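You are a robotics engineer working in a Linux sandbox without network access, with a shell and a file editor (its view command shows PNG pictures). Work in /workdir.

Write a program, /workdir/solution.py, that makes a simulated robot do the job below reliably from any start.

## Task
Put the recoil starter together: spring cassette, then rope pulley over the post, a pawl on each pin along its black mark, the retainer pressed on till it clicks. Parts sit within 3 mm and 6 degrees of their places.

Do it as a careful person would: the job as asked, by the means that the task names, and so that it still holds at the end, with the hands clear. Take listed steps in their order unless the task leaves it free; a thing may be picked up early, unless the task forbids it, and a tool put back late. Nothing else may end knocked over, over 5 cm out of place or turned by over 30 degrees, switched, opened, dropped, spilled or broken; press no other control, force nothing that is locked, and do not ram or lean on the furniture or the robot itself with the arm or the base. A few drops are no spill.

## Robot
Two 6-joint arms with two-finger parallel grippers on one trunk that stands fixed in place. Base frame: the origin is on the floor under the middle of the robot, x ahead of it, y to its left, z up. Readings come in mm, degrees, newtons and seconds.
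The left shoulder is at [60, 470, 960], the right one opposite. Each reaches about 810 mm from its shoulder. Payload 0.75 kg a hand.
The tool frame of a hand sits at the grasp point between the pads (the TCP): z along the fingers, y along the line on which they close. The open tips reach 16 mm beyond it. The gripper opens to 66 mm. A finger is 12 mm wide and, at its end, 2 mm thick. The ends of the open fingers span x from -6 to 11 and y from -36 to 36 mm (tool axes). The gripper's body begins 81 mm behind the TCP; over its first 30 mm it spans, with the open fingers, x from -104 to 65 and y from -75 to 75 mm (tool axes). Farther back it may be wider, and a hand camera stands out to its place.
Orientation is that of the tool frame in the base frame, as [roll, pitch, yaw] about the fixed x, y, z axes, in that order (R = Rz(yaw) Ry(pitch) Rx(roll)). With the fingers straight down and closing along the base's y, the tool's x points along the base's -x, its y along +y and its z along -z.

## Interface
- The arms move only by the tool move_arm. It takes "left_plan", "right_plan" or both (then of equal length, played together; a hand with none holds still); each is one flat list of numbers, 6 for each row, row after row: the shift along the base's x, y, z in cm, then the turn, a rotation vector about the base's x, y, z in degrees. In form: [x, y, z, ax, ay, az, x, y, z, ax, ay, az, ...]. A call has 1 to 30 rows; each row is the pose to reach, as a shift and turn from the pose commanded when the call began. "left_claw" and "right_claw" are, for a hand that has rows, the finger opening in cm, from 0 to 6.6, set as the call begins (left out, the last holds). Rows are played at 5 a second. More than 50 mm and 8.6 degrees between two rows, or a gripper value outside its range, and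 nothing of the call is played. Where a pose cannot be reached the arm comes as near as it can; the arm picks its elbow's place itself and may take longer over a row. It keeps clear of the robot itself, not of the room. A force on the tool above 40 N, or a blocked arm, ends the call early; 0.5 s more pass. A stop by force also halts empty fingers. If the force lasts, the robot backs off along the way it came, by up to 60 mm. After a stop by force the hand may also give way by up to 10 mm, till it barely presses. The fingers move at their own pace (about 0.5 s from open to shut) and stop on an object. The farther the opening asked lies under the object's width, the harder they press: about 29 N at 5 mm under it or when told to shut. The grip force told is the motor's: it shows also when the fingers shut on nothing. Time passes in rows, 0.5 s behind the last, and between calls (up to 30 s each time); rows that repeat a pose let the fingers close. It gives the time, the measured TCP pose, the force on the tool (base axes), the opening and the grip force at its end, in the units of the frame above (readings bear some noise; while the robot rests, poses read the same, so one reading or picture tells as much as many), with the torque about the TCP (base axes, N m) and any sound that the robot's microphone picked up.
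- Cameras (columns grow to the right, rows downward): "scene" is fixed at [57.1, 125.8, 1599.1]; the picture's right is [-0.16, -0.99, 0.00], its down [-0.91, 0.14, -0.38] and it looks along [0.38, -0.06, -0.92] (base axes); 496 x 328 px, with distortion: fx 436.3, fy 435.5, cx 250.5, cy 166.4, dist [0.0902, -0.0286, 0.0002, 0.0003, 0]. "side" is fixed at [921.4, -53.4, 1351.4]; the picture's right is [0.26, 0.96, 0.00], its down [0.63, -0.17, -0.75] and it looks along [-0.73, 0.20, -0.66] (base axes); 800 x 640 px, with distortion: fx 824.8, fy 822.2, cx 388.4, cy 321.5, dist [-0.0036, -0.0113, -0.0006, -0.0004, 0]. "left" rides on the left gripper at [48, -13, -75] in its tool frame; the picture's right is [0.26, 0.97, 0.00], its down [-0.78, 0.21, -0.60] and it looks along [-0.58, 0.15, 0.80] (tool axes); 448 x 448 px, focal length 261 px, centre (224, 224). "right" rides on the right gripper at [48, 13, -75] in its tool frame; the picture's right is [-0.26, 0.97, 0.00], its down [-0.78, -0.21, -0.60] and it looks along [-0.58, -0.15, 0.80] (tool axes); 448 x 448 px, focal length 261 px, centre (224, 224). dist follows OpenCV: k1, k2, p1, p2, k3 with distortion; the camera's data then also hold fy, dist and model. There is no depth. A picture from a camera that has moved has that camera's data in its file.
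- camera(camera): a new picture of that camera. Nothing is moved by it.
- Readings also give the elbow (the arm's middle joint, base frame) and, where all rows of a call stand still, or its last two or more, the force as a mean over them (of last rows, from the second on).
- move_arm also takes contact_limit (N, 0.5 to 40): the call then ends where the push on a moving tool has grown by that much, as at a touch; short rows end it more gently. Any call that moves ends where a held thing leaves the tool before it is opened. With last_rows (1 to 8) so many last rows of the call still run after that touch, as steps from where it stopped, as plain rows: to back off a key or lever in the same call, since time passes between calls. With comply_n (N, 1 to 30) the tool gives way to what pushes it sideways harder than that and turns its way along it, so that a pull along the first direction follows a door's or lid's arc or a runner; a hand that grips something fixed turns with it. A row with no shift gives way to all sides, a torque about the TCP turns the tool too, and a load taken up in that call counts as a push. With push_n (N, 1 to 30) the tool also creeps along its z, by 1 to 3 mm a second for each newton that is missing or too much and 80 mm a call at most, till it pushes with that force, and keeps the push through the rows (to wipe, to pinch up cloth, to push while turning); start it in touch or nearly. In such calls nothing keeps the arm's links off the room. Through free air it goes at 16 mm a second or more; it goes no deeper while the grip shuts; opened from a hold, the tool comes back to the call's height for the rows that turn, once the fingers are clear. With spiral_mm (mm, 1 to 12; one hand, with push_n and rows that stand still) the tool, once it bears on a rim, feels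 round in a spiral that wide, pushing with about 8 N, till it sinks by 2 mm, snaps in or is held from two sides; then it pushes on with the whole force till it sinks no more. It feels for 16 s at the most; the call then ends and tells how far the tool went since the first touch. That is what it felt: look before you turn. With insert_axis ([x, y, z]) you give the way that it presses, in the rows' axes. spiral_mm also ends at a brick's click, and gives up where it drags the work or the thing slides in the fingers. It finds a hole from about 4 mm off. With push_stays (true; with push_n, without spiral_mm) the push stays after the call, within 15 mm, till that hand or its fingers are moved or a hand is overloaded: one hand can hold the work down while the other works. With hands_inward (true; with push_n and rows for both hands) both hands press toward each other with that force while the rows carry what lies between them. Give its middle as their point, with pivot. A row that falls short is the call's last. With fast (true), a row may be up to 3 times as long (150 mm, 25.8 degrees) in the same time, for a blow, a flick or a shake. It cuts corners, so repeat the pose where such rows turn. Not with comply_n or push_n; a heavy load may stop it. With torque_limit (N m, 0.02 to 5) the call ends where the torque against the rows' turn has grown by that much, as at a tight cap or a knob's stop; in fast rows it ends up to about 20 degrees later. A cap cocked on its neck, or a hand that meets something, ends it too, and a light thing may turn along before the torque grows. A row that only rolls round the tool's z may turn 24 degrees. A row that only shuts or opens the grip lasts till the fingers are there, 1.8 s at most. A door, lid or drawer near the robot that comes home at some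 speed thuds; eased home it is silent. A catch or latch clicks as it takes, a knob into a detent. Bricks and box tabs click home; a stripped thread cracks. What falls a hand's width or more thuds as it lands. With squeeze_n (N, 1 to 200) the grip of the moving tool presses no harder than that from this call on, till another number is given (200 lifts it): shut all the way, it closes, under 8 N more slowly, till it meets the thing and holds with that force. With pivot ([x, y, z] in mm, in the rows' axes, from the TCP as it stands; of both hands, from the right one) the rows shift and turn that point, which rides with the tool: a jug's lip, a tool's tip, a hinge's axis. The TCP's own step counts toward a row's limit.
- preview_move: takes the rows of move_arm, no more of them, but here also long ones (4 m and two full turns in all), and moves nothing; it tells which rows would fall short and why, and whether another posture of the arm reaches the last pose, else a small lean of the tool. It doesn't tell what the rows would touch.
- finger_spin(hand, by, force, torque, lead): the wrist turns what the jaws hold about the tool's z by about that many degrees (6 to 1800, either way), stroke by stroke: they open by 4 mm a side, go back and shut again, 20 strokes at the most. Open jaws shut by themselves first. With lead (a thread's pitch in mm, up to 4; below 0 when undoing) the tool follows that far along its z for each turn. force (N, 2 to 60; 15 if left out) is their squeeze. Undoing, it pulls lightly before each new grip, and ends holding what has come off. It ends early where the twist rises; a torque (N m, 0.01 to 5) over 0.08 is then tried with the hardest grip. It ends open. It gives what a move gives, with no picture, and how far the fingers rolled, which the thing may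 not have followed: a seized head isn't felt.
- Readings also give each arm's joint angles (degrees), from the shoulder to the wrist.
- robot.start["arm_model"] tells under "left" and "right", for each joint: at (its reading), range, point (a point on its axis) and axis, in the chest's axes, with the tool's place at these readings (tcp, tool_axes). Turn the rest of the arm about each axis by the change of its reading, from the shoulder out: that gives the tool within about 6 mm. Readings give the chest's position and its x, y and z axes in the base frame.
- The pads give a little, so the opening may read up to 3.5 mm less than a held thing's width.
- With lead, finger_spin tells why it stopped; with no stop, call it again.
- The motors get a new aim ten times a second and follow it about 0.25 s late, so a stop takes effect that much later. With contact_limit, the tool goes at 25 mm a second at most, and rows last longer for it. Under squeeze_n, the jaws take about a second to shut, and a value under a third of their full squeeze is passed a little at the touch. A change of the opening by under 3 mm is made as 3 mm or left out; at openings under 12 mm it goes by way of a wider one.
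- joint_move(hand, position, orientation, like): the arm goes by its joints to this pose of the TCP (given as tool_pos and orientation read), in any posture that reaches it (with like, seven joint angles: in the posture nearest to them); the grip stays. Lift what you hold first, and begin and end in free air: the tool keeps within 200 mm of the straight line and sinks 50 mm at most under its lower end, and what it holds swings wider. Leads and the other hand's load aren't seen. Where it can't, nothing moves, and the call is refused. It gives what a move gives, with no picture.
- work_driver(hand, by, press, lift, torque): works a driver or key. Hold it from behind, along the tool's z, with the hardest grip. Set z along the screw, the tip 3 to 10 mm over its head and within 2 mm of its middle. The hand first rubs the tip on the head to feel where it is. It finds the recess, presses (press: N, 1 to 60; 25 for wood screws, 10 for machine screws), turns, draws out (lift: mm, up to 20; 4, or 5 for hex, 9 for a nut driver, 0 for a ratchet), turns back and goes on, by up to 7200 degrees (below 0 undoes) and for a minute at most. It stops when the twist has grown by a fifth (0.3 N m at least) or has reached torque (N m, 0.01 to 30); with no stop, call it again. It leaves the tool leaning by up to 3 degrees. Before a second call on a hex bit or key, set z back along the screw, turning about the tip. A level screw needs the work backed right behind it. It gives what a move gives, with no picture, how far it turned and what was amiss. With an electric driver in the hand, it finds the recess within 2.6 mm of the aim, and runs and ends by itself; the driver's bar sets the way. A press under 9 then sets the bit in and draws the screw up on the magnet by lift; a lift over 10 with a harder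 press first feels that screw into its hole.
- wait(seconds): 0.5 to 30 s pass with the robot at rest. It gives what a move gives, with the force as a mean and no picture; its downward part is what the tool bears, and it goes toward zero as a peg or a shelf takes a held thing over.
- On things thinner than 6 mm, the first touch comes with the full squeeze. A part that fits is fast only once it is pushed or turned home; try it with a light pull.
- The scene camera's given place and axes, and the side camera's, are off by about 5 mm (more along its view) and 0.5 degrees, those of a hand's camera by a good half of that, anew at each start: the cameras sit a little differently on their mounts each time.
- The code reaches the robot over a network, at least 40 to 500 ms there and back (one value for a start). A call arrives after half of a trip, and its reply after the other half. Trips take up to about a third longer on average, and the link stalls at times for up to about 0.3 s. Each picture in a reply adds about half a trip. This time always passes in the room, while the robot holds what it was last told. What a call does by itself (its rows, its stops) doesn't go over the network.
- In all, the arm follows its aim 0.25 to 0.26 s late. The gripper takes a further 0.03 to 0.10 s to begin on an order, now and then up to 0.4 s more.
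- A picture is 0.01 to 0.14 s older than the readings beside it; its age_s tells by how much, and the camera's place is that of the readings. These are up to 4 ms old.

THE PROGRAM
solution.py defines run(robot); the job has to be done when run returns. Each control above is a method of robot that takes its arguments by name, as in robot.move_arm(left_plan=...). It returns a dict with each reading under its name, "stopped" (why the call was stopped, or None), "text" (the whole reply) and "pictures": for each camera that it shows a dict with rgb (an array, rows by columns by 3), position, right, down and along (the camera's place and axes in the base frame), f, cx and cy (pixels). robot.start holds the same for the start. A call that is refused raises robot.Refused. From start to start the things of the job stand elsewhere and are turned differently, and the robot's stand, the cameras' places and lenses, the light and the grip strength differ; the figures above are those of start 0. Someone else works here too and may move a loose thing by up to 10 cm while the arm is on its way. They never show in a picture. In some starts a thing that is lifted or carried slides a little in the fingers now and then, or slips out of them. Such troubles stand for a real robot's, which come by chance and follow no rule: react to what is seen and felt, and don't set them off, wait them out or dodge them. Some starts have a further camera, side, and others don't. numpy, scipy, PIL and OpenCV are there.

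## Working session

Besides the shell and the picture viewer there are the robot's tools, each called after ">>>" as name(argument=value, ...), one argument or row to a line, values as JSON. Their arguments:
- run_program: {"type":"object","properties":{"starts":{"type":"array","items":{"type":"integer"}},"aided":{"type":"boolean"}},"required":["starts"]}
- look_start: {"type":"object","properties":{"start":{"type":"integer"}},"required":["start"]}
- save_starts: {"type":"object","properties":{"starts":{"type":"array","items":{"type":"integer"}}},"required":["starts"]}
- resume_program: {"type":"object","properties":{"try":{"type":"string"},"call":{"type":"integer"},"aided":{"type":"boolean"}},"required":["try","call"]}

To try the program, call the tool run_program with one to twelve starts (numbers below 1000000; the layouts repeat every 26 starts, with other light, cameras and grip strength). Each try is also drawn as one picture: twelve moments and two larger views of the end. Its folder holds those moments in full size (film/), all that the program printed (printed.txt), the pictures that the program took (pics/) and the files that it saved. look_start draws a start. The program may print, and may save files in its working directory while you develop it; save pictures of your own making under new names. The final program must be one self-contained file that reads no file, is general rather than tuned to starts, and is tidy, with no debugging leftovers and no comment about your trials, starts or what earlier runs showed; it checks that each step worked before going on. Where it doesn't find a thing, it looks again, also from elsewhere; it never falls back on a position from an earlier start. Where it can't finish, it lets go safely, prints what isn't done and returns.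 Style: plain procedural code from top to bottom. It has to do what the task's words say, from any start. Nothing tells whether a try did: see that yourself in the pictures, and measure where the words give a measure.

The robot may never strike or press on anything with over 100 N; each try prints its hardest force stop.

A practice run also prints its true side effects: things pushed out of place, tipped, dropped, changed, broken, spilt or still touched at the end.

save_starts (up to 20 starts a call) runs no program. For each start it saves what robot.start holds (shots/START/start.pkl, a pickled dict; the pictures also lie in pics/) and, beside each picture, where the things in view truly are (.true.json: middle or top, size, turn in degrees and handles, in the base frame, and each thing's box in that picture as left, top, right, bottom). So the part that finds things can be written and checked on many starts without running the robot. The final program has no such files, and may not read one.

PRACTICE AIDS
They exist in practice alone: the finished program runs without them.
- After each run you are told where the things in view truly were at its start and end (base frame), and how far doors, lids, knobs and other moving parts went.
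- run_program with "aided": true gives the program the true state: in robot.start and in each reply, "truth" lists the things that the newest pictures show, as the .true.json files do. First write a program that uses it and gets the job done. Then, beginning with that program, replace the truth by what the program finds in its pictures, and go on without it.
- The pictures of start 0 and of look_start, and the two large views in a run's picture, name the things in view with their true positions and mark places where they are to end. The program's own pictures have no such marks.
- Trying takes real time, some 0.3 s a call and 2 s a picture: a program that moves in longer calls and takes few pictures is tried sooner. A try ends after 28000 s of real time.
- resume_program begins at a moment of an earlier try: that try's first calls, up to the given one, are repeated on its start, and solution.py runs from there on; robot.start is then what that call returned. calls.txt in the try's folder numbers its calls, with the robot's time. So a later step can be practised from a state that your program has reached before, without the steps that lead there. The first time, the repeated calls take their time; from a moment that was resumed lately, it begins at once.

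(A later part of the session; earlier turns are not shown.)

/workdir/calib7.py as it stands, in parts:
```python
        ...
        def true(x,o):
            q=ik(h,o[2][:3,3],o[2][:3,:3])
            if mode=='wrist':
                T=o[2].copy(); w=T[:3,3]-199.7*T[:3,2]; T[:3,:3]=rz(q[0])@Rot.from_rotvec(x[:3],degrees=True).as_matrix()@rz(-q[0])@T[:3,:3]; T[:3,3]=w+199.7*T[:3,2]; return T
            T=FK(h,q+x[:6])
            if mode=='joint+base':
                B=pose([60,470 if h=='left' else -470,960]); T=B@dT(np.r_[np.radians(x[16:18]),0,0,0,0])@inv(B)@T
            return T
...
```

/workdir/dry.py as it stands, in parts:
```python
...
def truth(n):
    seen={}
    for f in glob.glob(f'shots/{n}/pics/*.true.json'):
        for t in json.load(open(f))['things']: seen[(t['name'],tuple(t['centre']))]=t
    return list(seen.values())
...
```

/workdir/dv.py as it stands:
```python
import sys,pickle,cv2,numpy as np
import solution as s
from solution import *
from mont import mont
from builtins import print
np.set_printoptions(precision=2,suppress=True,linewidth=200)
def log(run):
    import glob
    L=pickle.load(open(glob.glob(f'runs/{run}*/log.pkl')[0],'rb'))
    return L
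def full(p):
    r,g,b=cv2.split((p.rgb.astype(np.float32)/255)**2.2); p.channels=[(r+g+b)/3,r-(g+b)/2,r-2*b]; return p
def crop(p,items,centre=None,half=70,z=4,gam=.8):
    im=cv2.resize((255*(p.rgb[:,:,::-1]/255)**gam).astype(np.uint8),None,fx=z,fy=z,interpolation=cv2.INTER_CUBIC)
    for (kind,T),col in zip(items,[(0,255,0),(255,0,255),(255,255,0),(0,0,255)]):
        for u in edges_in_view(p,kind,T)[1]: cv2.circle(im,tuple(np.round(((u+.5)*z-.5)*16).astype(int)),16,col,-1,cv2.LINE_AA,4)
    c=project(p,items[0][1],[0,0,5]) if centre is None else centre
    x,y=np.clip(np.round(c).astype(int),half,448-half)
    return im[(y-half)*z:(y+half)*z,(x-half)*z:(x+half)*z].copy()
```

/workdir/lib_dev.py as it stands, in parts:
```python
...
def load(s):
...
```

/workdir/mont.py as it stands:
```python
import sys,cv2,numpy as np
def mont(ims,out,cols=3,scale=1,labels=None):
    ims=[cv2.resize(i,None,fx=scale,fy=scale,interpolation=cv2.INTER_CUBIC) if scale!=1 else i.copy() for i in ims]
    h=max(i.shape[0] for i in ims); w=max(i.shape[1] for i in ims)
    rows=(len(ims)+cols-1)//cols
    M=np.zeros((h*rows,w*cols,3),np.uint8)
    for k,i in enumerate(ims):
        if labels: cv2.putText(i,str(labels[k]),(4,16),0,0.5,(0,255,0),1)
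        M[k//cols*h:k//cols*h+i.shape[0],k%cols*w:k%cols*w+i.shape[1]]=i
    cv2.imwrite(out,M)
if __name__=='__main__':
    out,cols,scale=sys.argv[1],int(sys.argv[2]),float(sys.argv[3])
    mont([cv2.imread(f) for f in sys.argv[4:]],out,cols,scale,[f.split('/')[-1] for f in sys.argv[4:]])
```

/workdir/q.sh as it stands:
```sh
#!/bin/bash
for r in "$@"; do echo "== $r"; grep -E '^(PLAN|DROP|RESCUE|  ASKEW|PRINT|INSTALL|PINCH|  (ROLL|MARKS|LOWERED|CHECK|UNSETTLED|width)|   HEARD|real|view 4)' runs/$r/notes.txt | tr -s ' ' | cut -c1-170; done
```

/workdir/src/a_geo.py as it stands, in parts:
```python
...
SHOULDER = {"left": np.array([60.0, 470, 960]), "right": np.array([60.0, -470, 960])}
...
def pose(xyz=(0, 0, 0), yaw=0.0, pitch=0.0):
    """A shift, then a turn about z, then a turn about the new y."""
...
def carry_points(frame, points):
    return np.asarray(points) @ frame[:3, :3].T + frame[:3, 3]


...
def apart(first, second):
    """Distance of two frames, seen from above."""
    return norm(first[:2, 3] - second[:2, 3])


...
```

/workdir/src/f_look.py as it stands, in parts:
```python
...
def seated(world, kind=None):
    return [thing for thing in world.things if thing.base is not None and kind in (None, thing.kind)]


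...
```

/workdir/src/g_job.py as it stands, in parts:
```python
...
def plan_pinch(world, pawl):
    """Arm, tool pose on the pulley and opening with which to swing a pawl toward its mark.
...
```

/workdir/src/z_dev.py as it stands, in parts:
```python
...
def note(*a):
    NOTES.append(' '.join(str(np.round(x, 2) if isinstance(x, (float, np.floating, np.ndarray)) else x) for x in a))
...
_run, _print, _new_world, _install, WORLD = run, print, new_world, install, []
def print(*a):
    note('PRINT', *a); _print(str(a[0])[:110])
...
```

```bash
cd /workdir && cat > _t.py <<'E'
from dv import *
L=log('059_start192'); ims=[]
for i in (28,40,41,43,44):
    name,side,p,tool,op,prior=L[i][:6]; full(p)
    w=pickle.loads(L[i+1][6]); 
    T=min([t.pose for t in w.things if t.kind=='pawl' and t.base is None],key=lambda T:apart(T,tool))
    ims.append(crop(p,[('pawl',T)],half=45,z=4)); print(name)
mont(ims,'pics/m.png',5)
E
python _t.py; grep -A1 -E '\[4[34] over' runs/059_start192/notes.txt
```

```text
over_pawl
over_pawl
over_pawl
over_pawl
over_pawl
  [43 over_pawl t=439.4]
  over 0.64 [-4.06 -0.85  0.27 -0.   -0.02 -0.92] -0.3
  [44 over_pawl t=442.9]
  over 0.69 [-0.43  0.44 -0.46  0.09  0.05  0.3 ] -0.77
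```

View /workdir/pics/m.png

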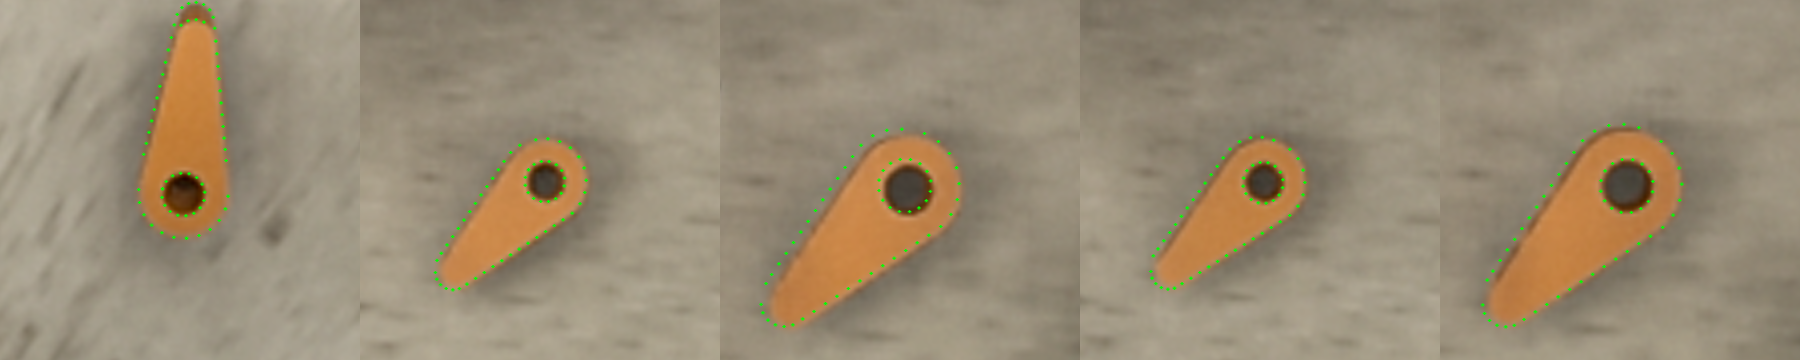

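>>> run_program(
  starts=[204],
)

```text
start 204: the program ran to its end; ended at 565 s after 352 calls; force stops 0; side effects: none; picture: runs/060_start204/film.png
truly, at the start (base frame, mm): starter housing middle [429.0, 52.0, 729.0], turned -49.0 degrees; spring cassette middle [316.0, 272.0, 707.0], turned 40.0 degrees; rope pulley middle [352.0, 162.0, 718.0], turned -59.0 degrees; starter pawl middle [329.0, -12.0, 706.0], turned 38.0 degrees; starter pawl middle [560.0, 22.0, 706.0], turned 61.0 degrees; retainer middle [434.0, -127.0, 709.0], turned 166.0 degrees; fuel bottle cap middle [424.0, 354.0, 886.0], turned -45.0 degrees; fuel bottle middle [424.0, 354.0, 797.0], turned -45.0 degrees; funnel middle [537.0, 269.0, 752.0], turned -45.0 degrees; parts scale tare button middle [593.0, 459.0, 721.0], slid to -0.0 (shut 0.0, open 2.0); hose clips carton middle [615.0, 113.0, 737.0], turned -31.0 degrees; measuring jug middle [778.0, 326.0, 774.0], turned 55.0 degrees; parts scale middle [615.0, 559.0, 711.0], turned -45.0 degrees; index card middle [424.0, 637.0, 703.0], turned -39.0 degrees
truly, at the end (base frame, mm): starter housing middle [431.0, 54.0, 729.0], turned -50.0 degrees; spring cassette middle [423.0, 47.0, 711.0], turned 6.0 degrees; rope pulley middle [423.0, 47.0, 732.0], turned -144.0 degrees; starter pawl middle [432.0, 62.0, 743.0], turned 47.0 degrees; starter pawl middle [415.0, 31.0, 743.0], turned -132.0 degrees; retainer middle [423.0, 47.0, 756.0], turned 175.0 degrees; fuel bottle cap middle [424.0, 354.0, 886.0], turned -45.0 degrees; fuel bottle middle [424.0, 354.0, 797.0], turned -45.0 degrees; index card middle [424.0, 637.0, 703.0], turned -39.0 degrees; parts scale tare button middle [593.0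, 459.0, 721.0], slid to -0.0 (shut 0.0, open 2.0); parts scale middle [615.0, 559.0, 711.0], turned -45.0 degrees
truly, parts that move: parts scale tare button slides from 0 (shut) to 2 (open) mm: -0 at the start, -0 to -0 on the way, -0 at the end
Trouble: no arm can bring the pawl to its seat.
The starter is assembled.
```

>>> run_program(
  starts=[205,206,207,208,209,210,211,212,213,214,215,216],
)

```text
start 205: the program ran to its end; ended at 693 s after 334 calls; force stops 0; side effects: none; picture: runs/061_start205/film.png
truly, at the start (base frame, mm): starter housing middle [455.0, 45.0, 729.0], turned -45.0 degrees; spring cassette middle [421.0, 215.0, 707.0], turned -107.0 degrees; rope pulley middle [260.0, 97.0, 718.0], turned 33.0 degrees; starter pawl middle [489.0, 169.0, 706.0], turned -86.0 degrees; starter pawl middle [547.0, -11.0, 706.0], turned -22.0 degrees; retainer middle [414.0, -125.0, 709.0], turned 94.0 degrees; fuel bottle cap middle [460.0, 318.0, 886.0], turned -45.0 degrees; fuel bottle middle [460.0, 318.0, 797.0], turned -45.0 degrees; funnel middle [573.0, 233.0, 752.0], turned -45.0 degrees; hose clips carton middle [651.0, 78.0, 737.0], turned -31.0 degrees
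truly, at the end (base frame, mm): starter housing middle [453.0, 42.0, 729.0], turned -44.0 degrees; spring cassette middle [447.0, 34.0, 711.0], turned 29.0 degrees; rope pulley middle [446.0, 35.0, 732.0], turned -138.0 degrees; starter pawl middle [440.0, 19.0, 743.0], turned -127.0 degrees; starter pawl middle [452.0, 51.0, 743.0], turned 52.0 degrees; retainer middle [446.0, 35.0, 756.0], turned -131.0 degrees; fuel bottle cap middle [460.0, 318.0, 886.0], turned -45.0 degrees; index card middle [460.0, 601.0, 703.0], turned -39.0 degrees; ink pad middle [382.0, 763.0, 710.0], turned -45.0 degrees; fuel bottle middle [460.0, 318.0, 797.0], turned -45.0 degrees
truly, parts that move: parts scale tare button slides from 0 (shut) to 2 (open) mm: -0 at the start, -0 to -0 on the way, -0 at the end
The starter is assembled.

start 206: the program ran to its end; ended at 594 s after 335 calls; force stops 0; side effects: none; picture: runs/061_start206/film.png
truly, at the start (base frame, mm): starter housing middle [457.0, 80.0, 729.0], turned -36.0 degrees; spring cassette middle [428.0, 258.0, 707.0], turned 64.0 degrees; rope pulley middle [327.0, 192.0, 718.0], turned -88.0 degrees; starter pawl middle [396.0, -64.0, 706.0], turned -171.0 degrees; starter pawl middle [429.0, -110.0, 706.0], turned 79.0 degrees; retainer middle [582.0, -28.0, 709.0], turned -61.0 degrees; fuel bottle cap middle [495.0, 354.0, 886.0], turned -45.0 degrees; fuel bottle middle [495.0, 354.0, 797.0], turned -45.0 degrees; funnel middle [608.0, 269.0, 752.0], turned -45.0 degrees; hose clips carton middle [686.0, 113.0, 737.0], turned -31.0 degrees
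truly, at the end (base frame, mm): starter housing middle [458.0, 79.0, 729.0], turned -36.0 degrees; spring cassette middle [452.0, 70.0, 711.0], turned 103.0 degrees; rope pulley middle [453.0, 72.0, 732.0], turned -155.0 degrees; starter pawl middle [442.0, 58.0, 743.0], turned -142.0 degrees; starter pawl middle [464.0, 85.0, 743.0], turned 37.0 degrees; retainer middle [452.0, 71.0, 756.0], turned -50.0 degrees; fuel bottle cap middle [495.0, 354.0, 886.0], turned -45.0 degrees; fuel bottle middle [495.0, 354.0, 797.0], turned -45.0 degrees; index card middle [495.0, 637.0, 703.0], turned -39.0 degrees
truly, parts that move: parts scale tare button slides from 0 (shut) to 2 (open) mm: -0 at the start, -0 to -0 on the way, -0 at the end
The starter is assembled.

start 207: the program ran to its end; ended at 536 s after 334 calls; force stops 0; side effects: none; picture: runs/061_start207/film.png
truly, at the start (base frame, mm): starter housing middle [406.0, -3.0, 729.0], turned -47.0 degrees; spring cassette middle [453.0, -153.0, 707.0], turned -144.0 degrees; rope pulley middle [281.0, 128.0, 718.0], turned -76.0 degrees; starter pawl middle [594.0, -111.0, 706.0], turned -1.0 degrees; starter pawl middle [257.0, 29.0, 706.0], turned 87.0 degrees; retainer middle [572.0, -54.0, 709.0], turned -58.0 degrees; fuel bottle cap middle [495.0, 283.0, 886.0], turned -45.0 degrees; fuel bottle middle [495.0, 283.0, 797.0], turned -45.0 degrees; funnel middle [608.0, 198.0, 752.0], turned -45.0 degrees; hose clips carton middle [686.0, 42.0, 737.0], turned -31.0 degrees; parts scale tare button middle [664.0, 388.0, 721.0], slid to -0.0 (shut 0.0, open 2.0)
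truly, at the end (base frame, mm): starter housing middle [406.0, -3.0, 729.0], turned -49.0 degrees; spring cassette middle [399.0, -11.0, 711.0], turned -178.0 degrees; rope pulley middle [399.0, -11.0, 732.0], turned 145.0 degrees; starter pawl middle [416.0, -14.0, 743.0], turned -25.0 degrees; starter pawl middle [382.0, -8.0, 743.0], turned 157.0 degrees; retainer middle [398.0, -10.0, 756.0], turned -47.0 degrees; fuel bottle cap middle [495.0, 283.0, 886.0], turned -45.0 degrees; index card middle [495.0, 566.0, 703.0], turned -39.0 degrees; ink pad middle [417.0, 728.0, 710.0], turned -45.0 degrees; rubber stamp middle [290.0, 799.0, 741.0], turned -35.0 degrees; fuel bottle middle [495.0, 283.0, 797.0], turned -45.0 degrees
truly, parts that move: parts scale tare button slides from 0 (shut) to 2 (open) mm: -0 at the start, -0 to -0 on the way, -0 at the end
Trouble: the cassette is not where it was.
The starter is assembled.

start 208: the program ran to its end; ended at 535 s after 332 calls; force stops 0; side effects: none; picture: runs/061_start208/film.png
truly, at the start (base frame, mm): starter housing middle [396.0, 106.0, 729.0], turned -44.0 degrees; spring cassette middle [209.0, 95.0, 707.0], turned 83.0 degrees; rope pulley middle [334.0, -50.0, 718.0], turned -137.0 degrees; starter pawl middle [357.0, 202.0, 706.0], turned 88.0 degrees; starter pawl middle [516.0, 18.0, 706.0], turned -47.0 degrees; retainer middle [391.0, 256.0, 709.0], turned 139.0 degrees; fuel bottle cap middle [389.0, 389.0, 886.0], turned -45.0 degrees; fuel bottle middle [389.0, 389.0, 797.0], turned -45.0 degrees; funnel middle [502.0, 304.0, 752.0], turned -45.0 degrees; hose clips carton middle [580.0, 149.0, 737.0], turned -31.0 degrees; parts scale tare button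 middle [558.0, 494.0, 721.0], slid to -0.0 (shut 0.0, open 2.0)
truly, at the end (base frame, mm): starter housing middle [399.0, 106.0, 729.0], turned -43.0 degrees; spring cassette middle [392.0, 98.0, 711.0], turned -9.0 degrees; rope pulley middle [392.0, 98.0, 732.0], turned -135.0 degrees; starter pawl middle [387.0, 82.0, 743.0], turned -124.0 degrees; starter pawl middle [398.0, 114.0, 743.0], turned 56.0 degrees; retainer middle [392.0, 98.0, 756.0], turned 157.0 degrees; fuel bottle cap middle [389.0, 389.0, 886.0], turned -45.0 degrees; fuel bottle middle [389.0, 389.0, 797.0], turned -45.0 degrees; index card middle [389.0, 672.0, 703.0], turned -39.0 degrees; parts scale tare button middle [558.0, 494.0, 721.0], slid to -0.0 (shut 0.0, open 2.0); parts scale middle [580.0, 594.0, 711.0], turned -45.0 degrees
truly, parts that move: parts scale tare button slides from 0 (shut) to 2 (open) mm: -0 at the start, -0 to -0 on the way, -0 at the end
Trouble: the left arm was stopped: stopped in row 5 (left hand): the held thing left the tool; the commanded p
The starter is assembled.

start 209: the program ran to its end; ended at 474 s after 298 calls; force stops 0; side effects: none; picture: runs/061_start209/film.png
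truly, at the start (base frame, mm): starter housing middle [491.0, -20.0, 729.0], turned -82.0 degrees; spring cassette middle [531.0, 142.0, 707.0], turned 132.0 degrees; rope pulley middle [427.0, 140.0, 718.0], turned 180.0 degrees; starter pawl middle [506.0, -179.0, 706.0], turned 163.0 degrees; starter pawl middle [326.0, -109.0, 706.0], turned -139.0 degrees; retainer middle [427.0, -149.0, 709.0], turned 8.0 degrees; fuel bottle cap middle [700.0, 150.0, 886.0], turned -90.0 degrees; fuel bottle middle [700.0, 150.0, 797.0], turned -90.0 degrees; hose clips carton middle [665.0, -155.0, 737.0], turned -76.0 degrees; funnel middle [720.0, 10.0, 752.0], turned -90.0 degrees
truly, at the end (base frame, mm): starter housing middle [488.0, -18.0, 729.0], turned -83.0 degrees; spring cassette middle [478.0, -19.0, 711.0], turned 110.0 degrees; rope pulley middle [479.0, -20.0, 732.0], turned -20.0 degrees; starter pawl middle [462.0, -21.0, 743.0], turned 170.0 degrees; starter pawl middle [496.0, -18.0, 743.0], turned -7.0 degrees; retainer middle [478.0, -19.0, 756.0], turned 1.0 degrees
truly, parts that move: parts scale tare button slides from 0 (shut) to 2 (open) mm: -0 at the start, -0 to -0 on the way, -0 at the end
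The starter is assembled.

start 210: the program ran to its end; ended at 499 s after 313 calls; force stops 0; side effects: none; picture: runs/061_start210/film.png
truly, at the start (base frame, mm): starter housing middle [426.0, 84.0, 729.0], turned 118.0 degrees; spring cassette middle [486.0, 290.0, 707.0], turned 56.0 degrees; rope pulley middle [569.0, 209.0, 718.0], turned 179.0 degrees; starter pawl middle [584.0, 36.0, 706.0], turned 159.0 degrees; starter pawl middle [506.0, -34.0, 706.0], turned -57.0 degrees; retainer middle [520.0, -108.0, 709.0], turned 59.0 degrees; fuel bottle cap middle [530.0, 389.0, 886.0], turned -45.0 degrees; fuel bottle middle [530.0, 389.0, 797.0], turned -45.0 degrees; funnel middle [643.0, 304.0, 752.0], turned -45.0 degrees; parts scale tare button middle [699.0, 495.0, 721.0], slid to -0.0 (shut 0.0, open 2.0); hose clips carton middle [721.0, 149.0, 737.0], turned -31.0 degrees
truly, at the end (base frame, mm): starter housing middle [426.0, 86.0, 729.0], turned 119.0 degrees; spring cassette middle [436.0, 91.0, 711.0], turned 107.0 degrees; rope pulley middle [435.0, 91.0, 732.0], turned -131.0 degrees; starter pawl middle [430.0, 74.0, 743.0], turned -119.0 degrees; starter pawl middle [439.0, 108.0, 743.0], turned 59.0 degrees; retainer middle [436.0, 91.0, 756.0], turned 99.0 degrees; fuel bottle cap middle [530.0, 389.0, 886.0], turned -45.0 degrees; fuel bottle middle [530.0, 389.0, 797.0], turned -45.0 degrees
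truly, parts that move: parts scale tare button slides from 0 (shut) to 2 (open) mm: -0 at the start, -0 to -0 on the way, -0 at the end
The starter is assembled.

start 211: the program ran to its end; ended at 458 s after 282 calls; force stops 0; side effects: none; picture: runs/061_start211/film.png
truly, at the start (base frame, mm): starter housing middle [398.0, -92.0, 729.0], turned -175.0 degrees; spring cassette middle [462.0, 54.0, 707.0], turned -126.0 degrees; rope pulley middle [258.0, 35.0, 718.0], turned -117.0 degrees; starter pawl middle [407.0, 137.0, 706.0], turned 22.0 degrees; starter pawl middle [377.0, 78.0, 706.0], turned -24.0 degrees; retainer middle [434.0, -233.0, 709.0], turned 90.0 degrees; fuel bottle cap middle [600.0, 150.0, 886.0], turned -90.0 degrees; fuel bottle middle [600.0, 150.0, 797.0], turned -90.0 degrees; hose clips carton middle [565.0, -155.0, 737.0], turned -76.0 degrees; funnel middle [620.0, 10.0, 752.0], turned -90.0 degrees
truly, at the end (base frame, mm): starter housing middle [397.0, -96.0, 729.0], turned -175.0 degrees; spring cassette middle [396.0, -85.0, 711.0], turned -128.0 degrees; rope pulley middle [396.0, -85.0, 732.0], turned -53.0 degrees; starter pawl middle [380.0, -76.0, 743.0], turned 139.0 degrees; starter pawl middle [411.0, -92.0, 743.0], turned -42.0 degrees; retainer middle [396.0, -85.0, 756.0], turned 94.0 degrees
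truly, parts that move: parts scale tare button slides from 0 (shut) to 2 (open) mm: -0 at the start, -0 to -0 on the way, -0 at the end
The starter is assembled.

start 212: the program ran to its end; ended at 572 s after 288 calls; force stops 0; side effects: none; picture: runs/061_start212/film.png
truly, at the start (base frame, mm): starter housing middle [439.0, -97.0, 729.0], turned -91.0 degrees; spring cassette middle [532.0, 53.0, 707.0], turned 2.0 degrees; rope pulley middle [367.0, 78.0, 718.0], turned -40.0 degrees; starter pawl middle [320.0, -189.0, 706.0], turned 157.0 degrees; starter pawl middle [300.0, -88.0, 706.0], turned 152.0 degrees; retainer middle [391.0, -244.0, 709.0], turned 112.0 degrees; fuel bottle cap middle [650.0, 100.0, 886.0], turned -90.0 degrees; fuel bottle middle [650.0, 100.0, 797.0], turned -90.0 degrees; hose clips carton middle [615.0, -205.0, 737.0], turned -76.0 degrees; funnel middle [670.0, -40.0, 752.0], turned -90.0 degrees
truly, at the end (base frame, mm): starter housing middle [438.0, -98.0, 729.0], turned -90.0 degrees; spring cassette middle [427.0, -99.0, 711.0], turned -81.0 degrees; rope pulley middle [428.0, -99.0, 732.0], turned -59.0 degrees; starter pawl middle [442.0, -108.0, 743.0], turned -47.0 degrees; starter pawl middle [414.0, -90.0, 743.0], turned 132.0 degrees; retainer middle [427.0, -98.0, 756.0], turned 126.0 degrees
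truly, parts that move: parts scale tare button slides from 0 (shut) to 2 (open) mm: -0 at the start, -0 to -0 on the way, -0 at the end
Trouble: the cassette is not where it was.
The starter is assembled.

start 213: the program ran to its end; ended at 684 s after 389 calls; force stops 0; side effects: none; picture: runs/061_start213/film.png
truly, at the start (base frame, mm): starter housing middle [526.0, 116.0, 729.0], turned -45.0 degrees; spring cassette middle [420.0, 298.0, 707.0], turned 142.0 degrees; rope pulley middle [344.0, 173.0, 718.0], turned 14.0 degrees; starter pawl middle [558.0, -26.0, 706.0], turned -112.0 degrees; starter pawl middle [555.0, -90.0, 706.0], turned 68.0 degrees; retainer middle [410.0, 56.0, 709.0], turned 114.0 degrees; fuel bottle cap middle [530.0, 389.0, 886.0], turned -45.0 degrees; fuel bottle middle [530.0, 389.0, 797.0], turned -45.0 degrees; funnel middle [643.0, 304.0, 752.0], turned -45.0 degrees; hose clips carton middle [721.0, 148.0, 737.0], turned -31.0 degrees; index card middle [530.0, 672.0, 703.0], turned -39.0 degrees; parts scale middle [721.0, 594.0, 711.0], turned -45.0 degrees
truly, at the end (base frame, mm): starter housing middle [527.0, 117.0, 729.0], turned -45.0 degrees; spring cassette middle [519.0, 109.0, 711.0], turned 96.0 degrees; rope pulley middle [519.0, 109.0, 732.0], turned 75.0 degrees; starter pawl middle [516.0, 126.0, 743.0], turned 88.0 degrees; starter pawl middle [523.0, 92.0, 743.0], turned -96.0 degrees; retainer middle [519.0, 110.0, 756.0], turned 110.0 degrees; fuel bottle cap middle [530.0, 389.0, 886.0], turned -45.0 degrees; fuel bottle middle [530.0, 389.0, 797.0], turned -45.0 degrees
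Trouble: the left arm was stopped: stopped in row 12 (left hand): the held thing left the tool; the commanded 
Trouble: no free way for the right arm.
The starter is assembled.

start 214: the program ran to its end; ended at 569 s after 340 calls; force stops 0; side effects: none; picture: runs/061_start214/film.png
truly, at the start (base frame, mm): starter housing middle [443.0, -69.0, 729.0], turned -101.0 degrees; spring cassette middle [474.0, 106.0, 707.0], turned 168.0 degrees; rope pulley middle [372.0, 96.0, 718.0], turned -157.0 degrees; starter pawl middle [571.0, 73.0, 706.0], turned 45.0 degrees; starter pawl middle [444.0, -179.0, 706.0], turned 160.0 degrees; retainer middle [574.0, -63.0, 709.0], turned 73.0 degrees; hose clips carton middle [615.0, -205.0, 737.0], turned -76.0 degrees; fuel bottle cap middle [650.0, 100.0, 886.0], turned -90.0 degrees; fuel bottle middle [650.0, 100.0, 797.0], turned -90.0 degrees; funnel middle [670.0, -40.0, 752.0], turned -90.0 degrees
truly, at the end (base frame, mm): starter housing middle [446.0, -68.0, 729.0], turned -100.0 degrees; spring cassette middle [436.0, -67.0, 711.0], turned 124.0 degrees; rope pulley middle [435.0, -66.0, 732.0], turned 152.0 degrees; starter pawl middle [452.0, -67.0, 743.0], turned -17.0 degrees; starter pawl middle [418.0, -65.0, 743.0], turned 163.0 degrees; retainer middle [435.0, -66.0, 756.0], turned 111.0 degrees; spark plugs carton middle [615.0, 675.0, 729.0], turned -99.0 degrees
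truly, parts that move: parts scale tare button slides from 0 (shut) to 2 (open) mm: -0 at the start, -0 to -0 on the way, -0 at the end
Trouble: the left arm was stopped: stopped in row 5 (left hand): the held thing left the tool; the commanded p
The starter is assembled.

start 215: the program ran to its end; ended at 526 s after 326 calls; force stops 0; side effects: none; picture: runs/061_start215/film.png
truly, at the start (base frame, mm): starter housing middle [505.0, -8.0, 729.0], turned 44.0 degrees; spring cassette middle [614.0, -144.0, 707.0], turned 24.0 degrees; rope pulley middle [330.0, 49.0, 718.0], turned -58.0 degrees; starter pawl middle [499.0, -222.0, 706.0], turned -110.0 degrees; starter pawl middle [511.0, 136.0, 706.0], turned 112.0 degrees; retainer middle [445.0, -142.0, 709.0], turned -61.0 degrees; fuel bottle cap middle [530.0, 247.0, 886.0], turned -45.0 degrees; fuel bottle middle [530.0, 247.0, 797.0], turned -45.0 degrees; funnel middle [643.0, 163.0, 752.0], turned -45.0 degrees
truly, at the end (base frame, mm): starter housing middle [508.0, -76.0, 729.0], turned 47.0 degrees; spring cassette middle [516.0, -83.0, 711.0], turned 58.0 degrees; rope pulley middle [516.0, -83.0, 732.0], turned -79.0 degrees; starter pawl middle [526.0, -97.0, 743.0], turned -70.0 degrees; starter pawl middle [506.0, -69.0, 743.0], turned 113.0 degrees; retainer middle [516.0, -83.0, 756.0], turned -72.0 degrees; index card middle [530.0, 530.0, 703.0], turned -39.0 degrees; fuel bottle cap middle [530.0, 247.0, 886.0], turned -45.0 degrees; spark plugs carton middle [99.0, 629.0, 729.0], turned -54.0 degrees
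truly, parts that move: parts scale tare button slides from 0 (shut) to 2 (open) mm: -0 at the start, -0 to -0 on the way, -0 at the end
Trouble: the right arm was stopped: stopped in row 8 (right hand): the held thing left the tool; the commanded
The starter is assembled.

start 216: the program ran to its end; ended at 615 s after 332 calls; force stops 0; side effects: none; picture: runs/061_start216/film.png
truly, at the start (base frame, mm): starter housing middle [420.0, 80.0, 729.0], turned -45.0 degrees; spring cassette middle [319.0, 222.0, 707.0], turned 138.0 degrees; rope pulley middle [256.0, 108.0, 718.0], turned 166.0 degrees; starter pawl middle [367.0, -131.0, 706.0], turned -119.0 degrees; starter pawl middle [483.0, -16.0, 706.0], turned 69.0 degrees; retainer middle [308.0, 14.0, 709.0], turned -86.0 degrees; fuel bottle cap middle [424.0, 354.0, 886.0], turned -45.0 degrees; fuel bottle middle [424.0, 354.0, 797.0], turned -45.0 degrees; funnel middle [537.0, 269.0, 752.0], turned -45.0 degrees; hose clips carton middle [615.0, 113.0, 737.0], turned -31.0 degrees; measuring jug middle [778.0, 325.0, 774.0], turned 55.0 degrees; parts scale middle [615.0, 559.0, 711.0], turned -45.0 degrees
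truly, at the end (base frame, mm): starter housing middle [422.0, 79.0, 729.0], turned -45.0 degrees; spring cassette middle [414.0, 72.0, 711.0], turned 137.0 degrees; rope pulley middle [414.0, 72.0, 732.0], turned 62.0 degrees; starter pawl middle [416.0, 89.0, 743.0], turned 73.0 degrees; starter pawl middle [414.0, 55.0, 743.0], turned -108.0 degrees; retainer middle [414.0, 72.0, 756.0], turned -102.0 degrees; fuel bottle cap middle [424.0, 354.0, 886.0], turned -45.0 degrees; fuel bottle middle [424.0, 354.0, 797.0], turned -45.0 degrees; parts scale middle [615.0, 559.0, 711.0], turned -45.0 degrees
truly, parts that move: parts scale tare button slides from 0 (shut) to 2 (open) mm: -0 at the start, -0 to -0 on the way, -0 at the end
The starter is assembled.
```

```bash
cd /workdir; ./q.sh 060_start204 | sed -n 8,40p | cut -c1-150
```

```text
INSTALL pulley call 70
PLAN pulley 0.57 left tilt 0 w 52.0 seat [0. 0.] [-44.6 37.19 102.68 -4.92 39.18 -43.46]
 width 53.0
 LOWERED pulley 0.31
 CHECK pulley 0.83 [ 0.36 0.43 0.83 0.24 -0.08 0.17]
INSTALL pawl call 113
 ASKEW 0.85 [343.82 -7.58 702.38] lean 1.15 r 109.07
PLAN pawl 3.08 left tilt 0 w 10.5 seat [-17. 0.] [-59.29 60.46 55.96 -4.92 62.63 5.96]
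 width 10.7
 LOWERED pawl 1.69
 ROLL -0.91 height 1.53
 CHECK pawl 0.75 [-0.44 -0.56 -0.26 -0.79 0.08 -3.34]
INSTALL pawl call 147
PRINT Trouble: no arm can bring the pawl to its seat.
INSTALL pawl call 150
PLAN pawl 7.66 left tilt 35 w 10.5 relay [400. 200.] [-44.87 67.36 49.47 23.23 33.76 -43.81]
 width 10.7
PLAN pawl 0.43 left tilt 0 w 10.5 seat [17. 0.] [-38.37 40.99 97.82 -4.92 40.25 -1.94]
 width 10.8
 LOWERED pawl 1.74
 ROLL -0.37 height 1.57
 CHECK pawl 0.79 [ -0.03 -0.61 -0.4 -0.46 0.05 -21.13]
INSTALL retainer call 214
view 4 [-0. 0.17 -0.02 -0.47 -1.57 -0.07] [428. 45.01 698.12] -49.82 misfit 1.1 base [ 2.72 15.55 4.1 ] 1.19
PLAN retainer 3.33 right tilt 20 w 20.5 seat [0. 0.] [41.73 42.68 96.76 2.51 22.01 -3.79]
 MARKS 2 [-21.05 -3.72]
PINCH -1.14 left 24.88 yaw 180.0 [-49.55 56.39 56.51 -3.52 61.31 -11.58]
 MARKS 2 [ 4.91 -4.68]
PINCH 0.23 left 14.49 yaw 180.0 [-49.53 56.47 56.33 -3.47 61.42 -12.13]
 MARKS 2 [ 0.09 -4.33]
PINCH 0.38 left 14.1 yaw -0.0 [-46.99 47.65 74.06 -3.62 52.46 -9.4 ]
 MARKS 2 [0.86 3.77]
PINCH 0.58 left 13.73 yaw -0.0 [-46.58 47.91 73.65 -4.26 52.52 -3.01]
```

```bash
cd /workdir && ./q.sh 061_start213 | sed -n 8,40p | cut -c1-150; grep -B8 -A12 "no free way" runs/061_start213/notes.txt | tr -s ' ' | cut -c1-150; grep -h '^    way' runs/06[01]*/notes.txt runs/059*/notes.txt | awk '$2>25' | tr -s ' ' | tr '\n' ';'
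```

```text
INSTALL cassette call 36
PLAN cassette 1.81 left tilt 10 w 54.4 seat [0. 0.] [-29.42 34.34 114.77 16.03 22.27 -41.73]
 width 52.4
 LOWERED cassette 0.34
 CHECK cassette 0.84 [ 0.32 -0.22 0.41 0.08 0.06 -0. ]
INSTALL pulley call 87
PLAN pulley 1.53 left tilt 10 w 52.0 seat [0. 0.] [-45.39 33.24 112.34 -9.05 26.05 42.16]
 width 52.9
 LOWERED pulley 0.64
 CHECK pulley 0.87 [ 0.13 -0.11 0.74 -0.1 -0.1 0.08]
INSTALL pawl call 133
PLAN pawl 6.99 right tilt 30 w 10.5 relay [380. 120.] [ 47.72 65.7 51.07 -27.62 42.39 55.87]
view 4 [ 0. 0.13 -0.23 0.94 -1.21 1.31] [521.04 112.79 698.95] -44.45 misfit 1.14 base [-10.62 -15.14 3.2 ] -1.43
PLAN pawl 9.28 right tilt 40 w 10.5 relay [380. 120.] [ 49.44 67.69 51.92 -44.8 36.9 68.44]
 width 10.6
PLAN pawl 1.55 left tilt 5 w 10.5 seat [17. 0.] [-45.52 45.69 87.94 -3.85 45.74 89.22]
 width 10.6
 LOWERED pawl 0.28
 ROLL 0.8 height 1.31
 CHECK pawl 0.99 [ -0.61 -0.65 -0.16 -0.68 0.19 -18.77]
INSTALL pawl call 216
PLAN pawl 8.56 right tilt -35 w 10.5 relay [380. 120.] [ 46.41 65.7 54.48 -42.03 48.49 -98.76]
 width 10.9
PRINT Trouble: no free way for the right arm.
INSTALL pawl call 250
PLAN pawl 8.81 right tilt 35 w 10.5 relay [380. 120.] [ 41.03 58.29 69.76 -34.16 23.49 47.56]
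 width 10.6
PLAN pawl 3.44 left tilt 10 w 10.5 seat [-17. 0.] [-43.6 47.28 84.99 -9.21 50.96 114.56]
 width 10.9
 LOWERED pawl 1.06
 ROLL 2.55 height 0.73
 ROLL 0.98 height -0.02
 CHECK pawl 0.96 [ 0.7 -0.09 -1.17 0.07 -0.79 -1.95]
 grip at [-1.33 -1.96 -2.02 -0.25 0.45 -0.51]
 shut 11.2 [-1.83 -2.74 -3.6 -0.6 0.31 -0.05]
 shut 10.9 [-2.55 -2.48 -4.02 -0.49 0.49 0.01]
 width 10.9
 [44 held_pawl t=426.5]
 held 0.76 [ 0.95 0.15 -0.31 -0.13 0.19 1.66]
 loose 0.78 [ 0.9 0.12 -0.44 -0.02 0.62 1.72]

PRINT Trouble: no free way for the right arm.
 way 0 0.66 1
 z 2.88 [-0.57 1.9 4.22] [-2.2, -2.1, 2.8] 10.9
 z -0.12 [-0.9 1.61 2.01] [-1.7, -2.4, 4.2] 10.9
 z -3.12 [-0.24 2.35 1.74] [-1.1, -2.7, 4.7] 10.9
 z -6.12 [-0.24 2.44 1.65] [-5.0, -6.5, 7.8] 10.9
 [45 open_pawl t=443.2]
INSTALL pawl call 250
 way 0 35.16 2
 [46 see_pawl t=458.5]
 sight pawl [ 544. -104.] 0 1.57 1.0 [ 550.5 -102.58 702.41] -172.41
 direct inf relay 8.81 easiest 1.18
PLAN pawl 8.81 right tilt 35 w 10.5 relay [380. 120.] [ 41.03 58.29 69.76 -34.16 23.49 47.56]
 way 83 -3.31 4; way 38 -1.52 5; way 113 -4.51 5; way 31 0.67 4; way 33 -1.28 3; way 95 -3.78 4; way 88 -3.48 4; way 26 -1.01 5; way 51 -2.02 4; way 79 -2.42 5; way 72 -2.87 4; way 35 -1.4 5; way 30 -1.17 5; way 27 -1.07 4; way 27 -0.99 5; way 64 -2.53 2; way 55 -2.19 3; way 36 0.52 5; way 30 -1.19 3; way 44 -1.74 3; way 50 -1.99 2; way 51 -2.0 5; way 62 -2.46 3; way 30 -1.16 3; way 31 -1.23 4; way 34 -1.32 3; way 27 -1.04 4; way 42 -1.65 5;
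```

```bash
cd /workdir && cat dry.py; ls shots/0 shots/0/pics; python - <<'E'
import json,glob,numpy as np,pickle
for n in range(26):
    T={}
    for f in glob.glob(f'shots/{n}/pics/*.true.json'):
        d=json.load(open(f))
        d=d['things'] if isinstance(d,dict) and 'things' in d else d
        if n==0 and not T: print(str(d)[:400])
        break
E
```

```text
import sys,pickle,json,glob,time,re,numpy as np
import solution as s
from solution import *
from builtins import print
np.set_printoptions(precision=0,suppress=True,linewidth=200)
def truth(n):
    seen={}
    for f in glob.glob(f'shots/{n}/pics/*.true.json'):
        for t in json.load(open(f))['things']: seen[(t['name'],tuple(t['centre']))]=t
    return list(seen.values())
class R:
    class Refused(Exception): pass
def dry(n,shift=None,when=None,verbose=False):
    robot=R(); robot.start=pickle.load(open(f'shots/{n}/start.pkl','rb'))
    world=s._new_world(robot); T=truth(n); pawls=[t for t in world.things if t.kind=='pawl']; clut=[]
    for t in T:
        c=np.array(t['centre'][:2]); y=t.get('yaw',0); nm=t['name']
        if nm=='starter housing': world.housing.pose=pose((*(c-15.5*heading(y+90)),702),y)
        if nm=='spring cassette': world.things[1].pose=pose((*c,702))
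        if nm=='rope pulley': world.pulley.pose=pose((*c,702),y+90-12+0)
        if nm=='retainer': world.things[5].pose=pose((*c,702))
        if nm=='starter pawl': pawls.pop().pose=pose((*(c-7.7*heading(y+90)),702),y+90)
        for k,key in (('fuel bottle','bottle'),('funnel','funnel'),('hose clips carton','carton')):
            if nm==k: clut+=[(*c,r,702+top,-np.inf) for r,top in CLUTTER[key]]
    world.clutter=np.array(clut).reshape(-1,5)
    rows=[0]; out_=[0]
    box=[pose((*t['centre'][:2],702),t['yaw']) for t in T if t['name']=='hose clips carton']; worst=[99]
    def follow(arm,path,free=True):
        for q in path:
            if arm.grasp: out_[0]=min(out_[0],depth_in(known_bench(world),(tool_at(arm,q)@arm.grasp.pose)[:,3]))
            for b in box:
                P=carry_points(inv(b)@tool_at(arm,q),hand_points(arm.opening,arm.grasp and (arm.grasp.thing.kind,arm.grasp.pose)))
                worst[0]=min(worst[0],(np.abs(P)-(60,50,70)).max(1).min())
        arm.joints=np.clip(path[-1],*FULL_RANGE); arm.command=forward(arm.side,arm.joints); rows[0]+=len(path)+3
    def set_opening(arm,o,**k): arm.opening=o if o else W[0]
    W=[0]; take0=TAKE
    def take(world,arm,thing,grip): W[0]=grip.width; take0(world,arm,thing,grip)
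    def calibrate(world,arm):
        for o in world.arms:
            if o is not arm: park(world,o)
        for v in [(0, 85, 130), (65, 60, 100), (-65, 60, 100), (0, 45, 90)]: s.look_at(world,arm,world.housing.pose[:2,3],*v)
        arm.calibrated=True; world.housing.measured=True
    def sight_loose(world,p,kind,near):
        t=min(loose(world,kind),key=lambda t:norm(t.pose[:2,3]-near)); t.measured=True; return t
    def survey(world,thorough=False):
        for a in world.arms: park(world,a)
    def lower(arm,goal,*a,**k): follow(arm,[joints_for(arm,goal)]); return 0
    def check_seat(world,arm,thing,base,place): thing.base,thing.place=base,inv(base.pose)@thing.pose
    s.__dict__.update(follow=follow,set_opening=set_opening,take=take,calibrate=calibrate,sight_loose=sight_loose,survey=survey,lower=lower,check_seat=check_seat,
        relax=lambda a:0,hand_picture=lambda a:None,behind=lambda *a:None,keep=lambda *a:0,wide_fit=lambda p,k,g,*a:(g,1),sight_held=lambda *a:0,
        sight_assembly=lambda w,p:seated(w,'pawl'),press_home=lambda a:0,settle=lambda arm,goal,*a,**k:follow(arm,[joints_for(arm,goal)]),sight_housing=lambda w,p,d:w.housing.pose)
    s.NOTES.clear(); t0=time.process_time(); out='ok'
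    try:
        for k in range(5):
            if when==k: place_housing(world,pose((*shift,0))@world.housing.pose)
            if k==4:
                for pawl in seated(world,'pawl'):
                    keepp=pawl.place; pawl.place=pawl.place@pose(yaw=7)
                    try: s.plan_pinch(world,pawl)
                    except Failure as e: s.note('PLAN nopinch')
                    pawl.place=keepp
            s._install(world,to_do(world)[0])
        for a in world.arms: park(world,a)
    except Failure as e: out='FAIL '+str(e)
    print(n,out,'housing',world.housing.pose[:2,3],'rows',rows[0],'cpu',round(time.process_time()-t0),'carton',round(worst[0]),'out',round(out_[0]),'ways',[l.split()[1] for l in s.NOTES if l.startswith('    way') and int(l.split()[1])>7])
    for l in s.NOTES:
        if verbose and l.startswith(('PLAN','PINCH')): print('    ',re.sub(r'(\d)\.\d+',r'\1',re.sub(' +',' ',l)))
    sys.stdout.flush()
TAKE=s.take
if __name__=='__main__':
    for n in eval(sys.argv[1]): dry(n,verbose=True)
shots/0:
pics
start.pkl

shots/0/pics:
000_left.json
000_left.png
000_left.true.json
000_right.json
000_right.png
000_right.true.json
000_scene.json
000_scene.png
000_scene.true.json
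000_side.json
000_side.png
000_side.true.json
[{'name': 'starter housing', 'centre': [396.0, 106.0, 729.0], 'size': [128.0, 159.0, 55.0], 'yaw': -44.0, 'tilt': 0, 'foot_top_z': [702.0, 757.0], 'box': [336, 390, 488, 493]}, {'name': 'spring cassette', 'centre': [209.0, 95.0, 707.0], 'size': [56.0, 53.0, 10.0], 'yaw': 83.0, 'tilt': 0, 'foot_top_z': [702.0, 712.0], 'box': [328, 312, 377, 349]}, {'name': 'rope pulley', 'centre': [334.0, -50.0, 71
```

```bash
cd /workdir && cat > _t.py <<'E'
from dry import *
for n in range(26):
    T=truth(n); st=pickle.load(open(f'shots/{n}/start.pkl','rb'))
    b=[t for t in T if t['name']=='fuel bottle'][0]; B=pose((*b['centre'][:2],0),b['yaw'])
    out=[]; far=[]
    for nm in ('starter housing','spring cassette','rope pulley','starter pawl','retainer'):
        for t in T:
            if t['name']==nm:
                p=carry_points(inv(B),(*t['centre'][:2],0))[:2]; out.append('%d,%d'%tuple(p))
                far.append(int(min(norm(np.array(t['centre'][:2])-SHOULDER[k][:2]) for k in SHOULDER)))
    print(n,b['centre'][:2],b['yaw'],' '.join(out),'far',far[0],max(far[1:]),'minx',min(t['centre'][0] for t in T if t['name'] in('spring cassette','rope pulley','starter pawl','retainer')),st['chest position'][2])
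E
python _t.py
```

```text
0 [389.0, 389.0] -45.0 205,-195 80,-335 271,-349 109,-154 352,-172 95,-92 far 495 642 minx 209.0 960.0
1 [700.0, 150.0] -90.0 169,-209 8,-169 10,-273 329,-194 258,-374 299,-273 far 623 574 minx 326.0 960.3
2 [530.0, 389.0] -45.0 142,-289 38,-101 154,-99 287,-211 282,-316 344,-358 far 531 680 minx 486.0 959.8
3 [600.0, 150.0] -90.0 242,-202 96,-138 114,-342 13,-193 72,-223 383,-166 far 507 578 minx 258.0 959.9
4 [650.0, 100.0] -90.0 197,-211 46,-118 21,-283 289,-330 187,-350 344,-259 far 531 629 minx 300.0 960.1
5 [530.0, 389.0] -45.0 190,-195 -13,-142 21,-284 313,-273 356,-321 149,-319 far 585 667 minx 344.0 960.0
6 [650.0, 100.0] -90.0 169,-207 -6,-176 3,-278 26,-79 279,-206 163,-76 far 554 655 minx 372.0 959.9
7 [530.0, 247.0] -45.0 162,-197 335,-217 -1,-281 309,-353 65,-91 214,-335 far 641 642 minx 330.0 959.9
8 [424.0, 354.0] -45.0 190,-196 19,-167 55,-292 302,-383 303,-219 158,-322 far 530 620 minx 256.0 960.1
9 [495.0, 424.0] -45.0 187,-201 53,-111 39,-243 144,-321 361,-265 -65,-159 far 532 675 minx 336.0 960.1
10 [600.0, 150.0] -90.0 229,-302 62,-163 27,-301 28,-75 133,-157 336,-159 far 457 593 minx 299.0 960.0
11 [389.0, 389.0] -45.0 212,-294 65,-131 168,-159 351,-259 360,-329 312,-145 far 516 603 minx 342.0 960.1
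12 [530.0, 318.0] -45.0 290,-334 0,-134 48,-264 147,-116 169,-172 275,-215 far 558 675 minx 377.0 959.9
13 [459.0, 460.0] -45.0 190,-195 52,-90 46,-210 284,-159 364,-367 306,-316 far 485 596 minx 343.0 960.0
14 [460.0, 318.0] -45.0 219,-301 117,-149 4,-218 335,-195 224,-149 365,-357 far 541 647 minx 309.0 960.1
15 [600.0, 150.0] -90.0 190,-197 22,-132 78,-331 294,-191 103,-71 218,-339 far 550 631 minx 261.0 959.9
16 [459.0, 389.0] -45.0 181,-202 14,-335 236,-348 21,-181 292,-234 306,-156 far 521 649 minx 232.0 959.8
17 [460.0, 318.0] -45.0 250,-195 -14,-160 90,-190 240,-350 350,-292 382,-154 far 640 693 minx 336.0 960.1
18 [495.0, 354.0] -45.0 190,-197 -4,-147 12,-244 340,-360 50,-372 147,-330 far 580 546 minx 267.0 959.9
19 [459.0, 389.0] -45.0 181,-215 330,-143 -82,-184 228,-342 300,-357 380,-210 far 521 681 minx 270.0 960.1
20 [424.0, 354.0] -45.0 244,-216 -8,-107 55,-252 75,-123 138,-362 337,-356 far 585 513 minx 266.0 959.9
21 [495.0, 424.0] -45.0 203,-193 86,-307 287,-347 329,-243 297,-219 34,-163 far 549 670 minx 339.0 959.9
22 [424.0, 354.0] -45.0 217,-210 -18,-134 85,-185 191,-325 330,-138 347,-333 far 557 671 minx 316.0 959.9
23 [460.0, 318.0] -45.0 189,-196 45,-100 14,-297 125,-84 294,-171 280,-345 far 580 669 minx 260.0 960.0
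24 [495.0, 354.0] -45.0 166,-220 21,-115 -4,-233 225,-365 281,-374 331,-208 far 556 683 minx 327.0 960.0
25 [495.0, 283.0] -45.0 139,-265 278,-337 -42,-260 348,-208 11,-347 292,-183 far 581 659 minx 257.0 960.2
```

```bash
cd /workdir && python - <<'E'
s=open('dry.py').read()
s=s.replace("def dry(n,shift=None,when=None,verbose=False):","""PARTS={'starter housing':70,'spring cassette':28,'rope pulley':39,'starter pawl':15,'retainer':21}
def shuffled(n,seed):
    rng=np.random.default_rng(seed); T=truth(n%26)
    b=[t for t in T if t['name']=='fuel bottle'][0]; B=pose((*b['centre'][:2],0),b['yaw'])
    T=[t for t in T if t['name'] not in('funnel','hose clips carton')]
    T+=[dict(name='funnel',centre=list(carry_points(B,(140,20,0))),yaw=0),dict(name='hose clips carton',centre=list(carry_points(B,(305,-35,0))),yaw=b['yaw']+14)]
    placed=[(np.array(t['centre'][:2]),{'fuel bottle':42,'funnel':48,'hose clips carton':66}[t['name']]) for t in T if t['name'] in('fuel bottle','funnel','hose clips carton')]
    for t in sorted((t for t in T if t['name'] in PARTS),key=lambda t:-PARTS[t['name']]):
        h=t['name']=='starter housing'
        for _ in range(5000):
            p=rng.uniform((139,-334),(290,-193)) if h else rng.uniform((-82,-383),(383,-71))
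            c=carry_points(B,(*p,0))[:2]; far=min(norm(c-SHOULDER[k][:2]) for k in SHOULDER)
            if far<(645 if h else 695) and c[0]>(290 if h else 210) and all(norm(c-o)>r+PARTS[t['name']]+12 for o,r in placed): break
        t['centre']=[*c,0]; t['yaw']=rng.uniform(-180,180); placed.append((c,PARTS[t['name']]))
    return T
def dry(n,shift=None,when=None,verbose=False):""")
s=s.replace("open(f'shots/{n}/start.pkl','rb'))\n    world=s._new_world(robot); T=truth(n)","open(f'shots/{n%26}/start.pkl','rb'))\n    world=s._new_world(robot); T=shuffled(n,n)")
a=s.index("    try:\n        for k in range(5)"); b=s.index("    print(n,out,")
s=s[:a]+"""    s.__dict__.update(new_world=lambda r:world,install=s._install,print=lambda *a:s.note('PRINT',*a))
    robot.wait=None
    s._run(robot); P=[l[6:] for l in s.NOTES if l.startswith('PRINT')]; out=('ok' if 'assembled' in P[-1] else 'FAIL')+str([p[9:50] for p in P[:-1]][:4])+(P[-1] if 'Not' in P[-1] else '')
    for pawl in seated(world,'pawl'):
        pawl.place=pawl.place@pose(yaw=7); world.things[5].pose=None
        try: s.plan_pinch(world,pawl)
        except Failure as e: out+=' nopinch'
    out+=' lengthwise'*any(l.startswith('PLAN') and ' w 25.7' in l for l in s.NOTES)
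"""+s[b:]
s=s.replace("sight_housing=lambda w,p,d:","sight_housing=lambda w,p,d,*a:").replace("dry(n,verbose=True)","dry(n,verbose=len(sys.argv)>2)")
s=s.replace(""",'ways',[l.split()[1] for l in s.NOTES if l.startswith('    way') and int(l.split()[1])>7])""",")")
open('dry2.py','w').write(s)
E
(OMP_NUM_THREADS=1 python dry2.py 'range(0,40)' > d1.txt 2>&1 &) ; OMP_NUM_THREADS=1 timeout 560 python dry2.py 'range(40,80)' > d2.txt 2>&1; sleep 15; cat d1.txt d2.txt | wc -l; cat d1.txt d2.txt | grep -v '^[0-9]* ok\[\] housing' | cut -c1-260
```

```text
80
5 FAIL['no arm can bring the pawl to its seat.', 'no arm can bring the pawl to its seat.', 'no arm can bring the pawl to its seat.', 'no arm can bring the pawl to its seat.']Not done: pawl, pawl, retainer housing [470.  43.] rows 870 cpu 6 carton 71 out -58
8 ok[] lengthwise housing [405.  77.] rows 1208 cpu 4 carton 6 out 0
9 ok[] lengthwise housing [488.  13.] rows 1396 cpu 5 carton 10 out -31
35 ok[] lengthwise housing [445. 113.] rows 1916 cpu 7 carton 6 out -2
55 ok[] lengthwise housing [ 374. -112.] rows 1828 cpu 6 carton 41 out 0
60 ok[] lengthwise housing [318.   2.] rows 1517 cpu 5 carton 11 out -15
63 ok['no free way for the left arm.', 'no free way for the left arm.', 'no free way for the left arm.', 'no free way for the left arm.'] housing [395.  99.] rows 1484 cpu 14 carton 22 out -35
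66 ok[] lengthwise housing [483. -32.] rows 2006 cpu 6 carton 36 out -45
75 FAIL['no arm can bring the pawl to its seat.', 'no arm can bring the pawl to its seat.', 'no arm can bring the pawl to its seat.', 'no arm can bring the pawl to its seat.']Not done: pawl, retainer housing [373. -32.] rows 1043 cpu 10 carton 75 out -9
76 ok[] lengthwise housing [495.  32.] rows 1608 cpu 4 carton 39 out -2
```

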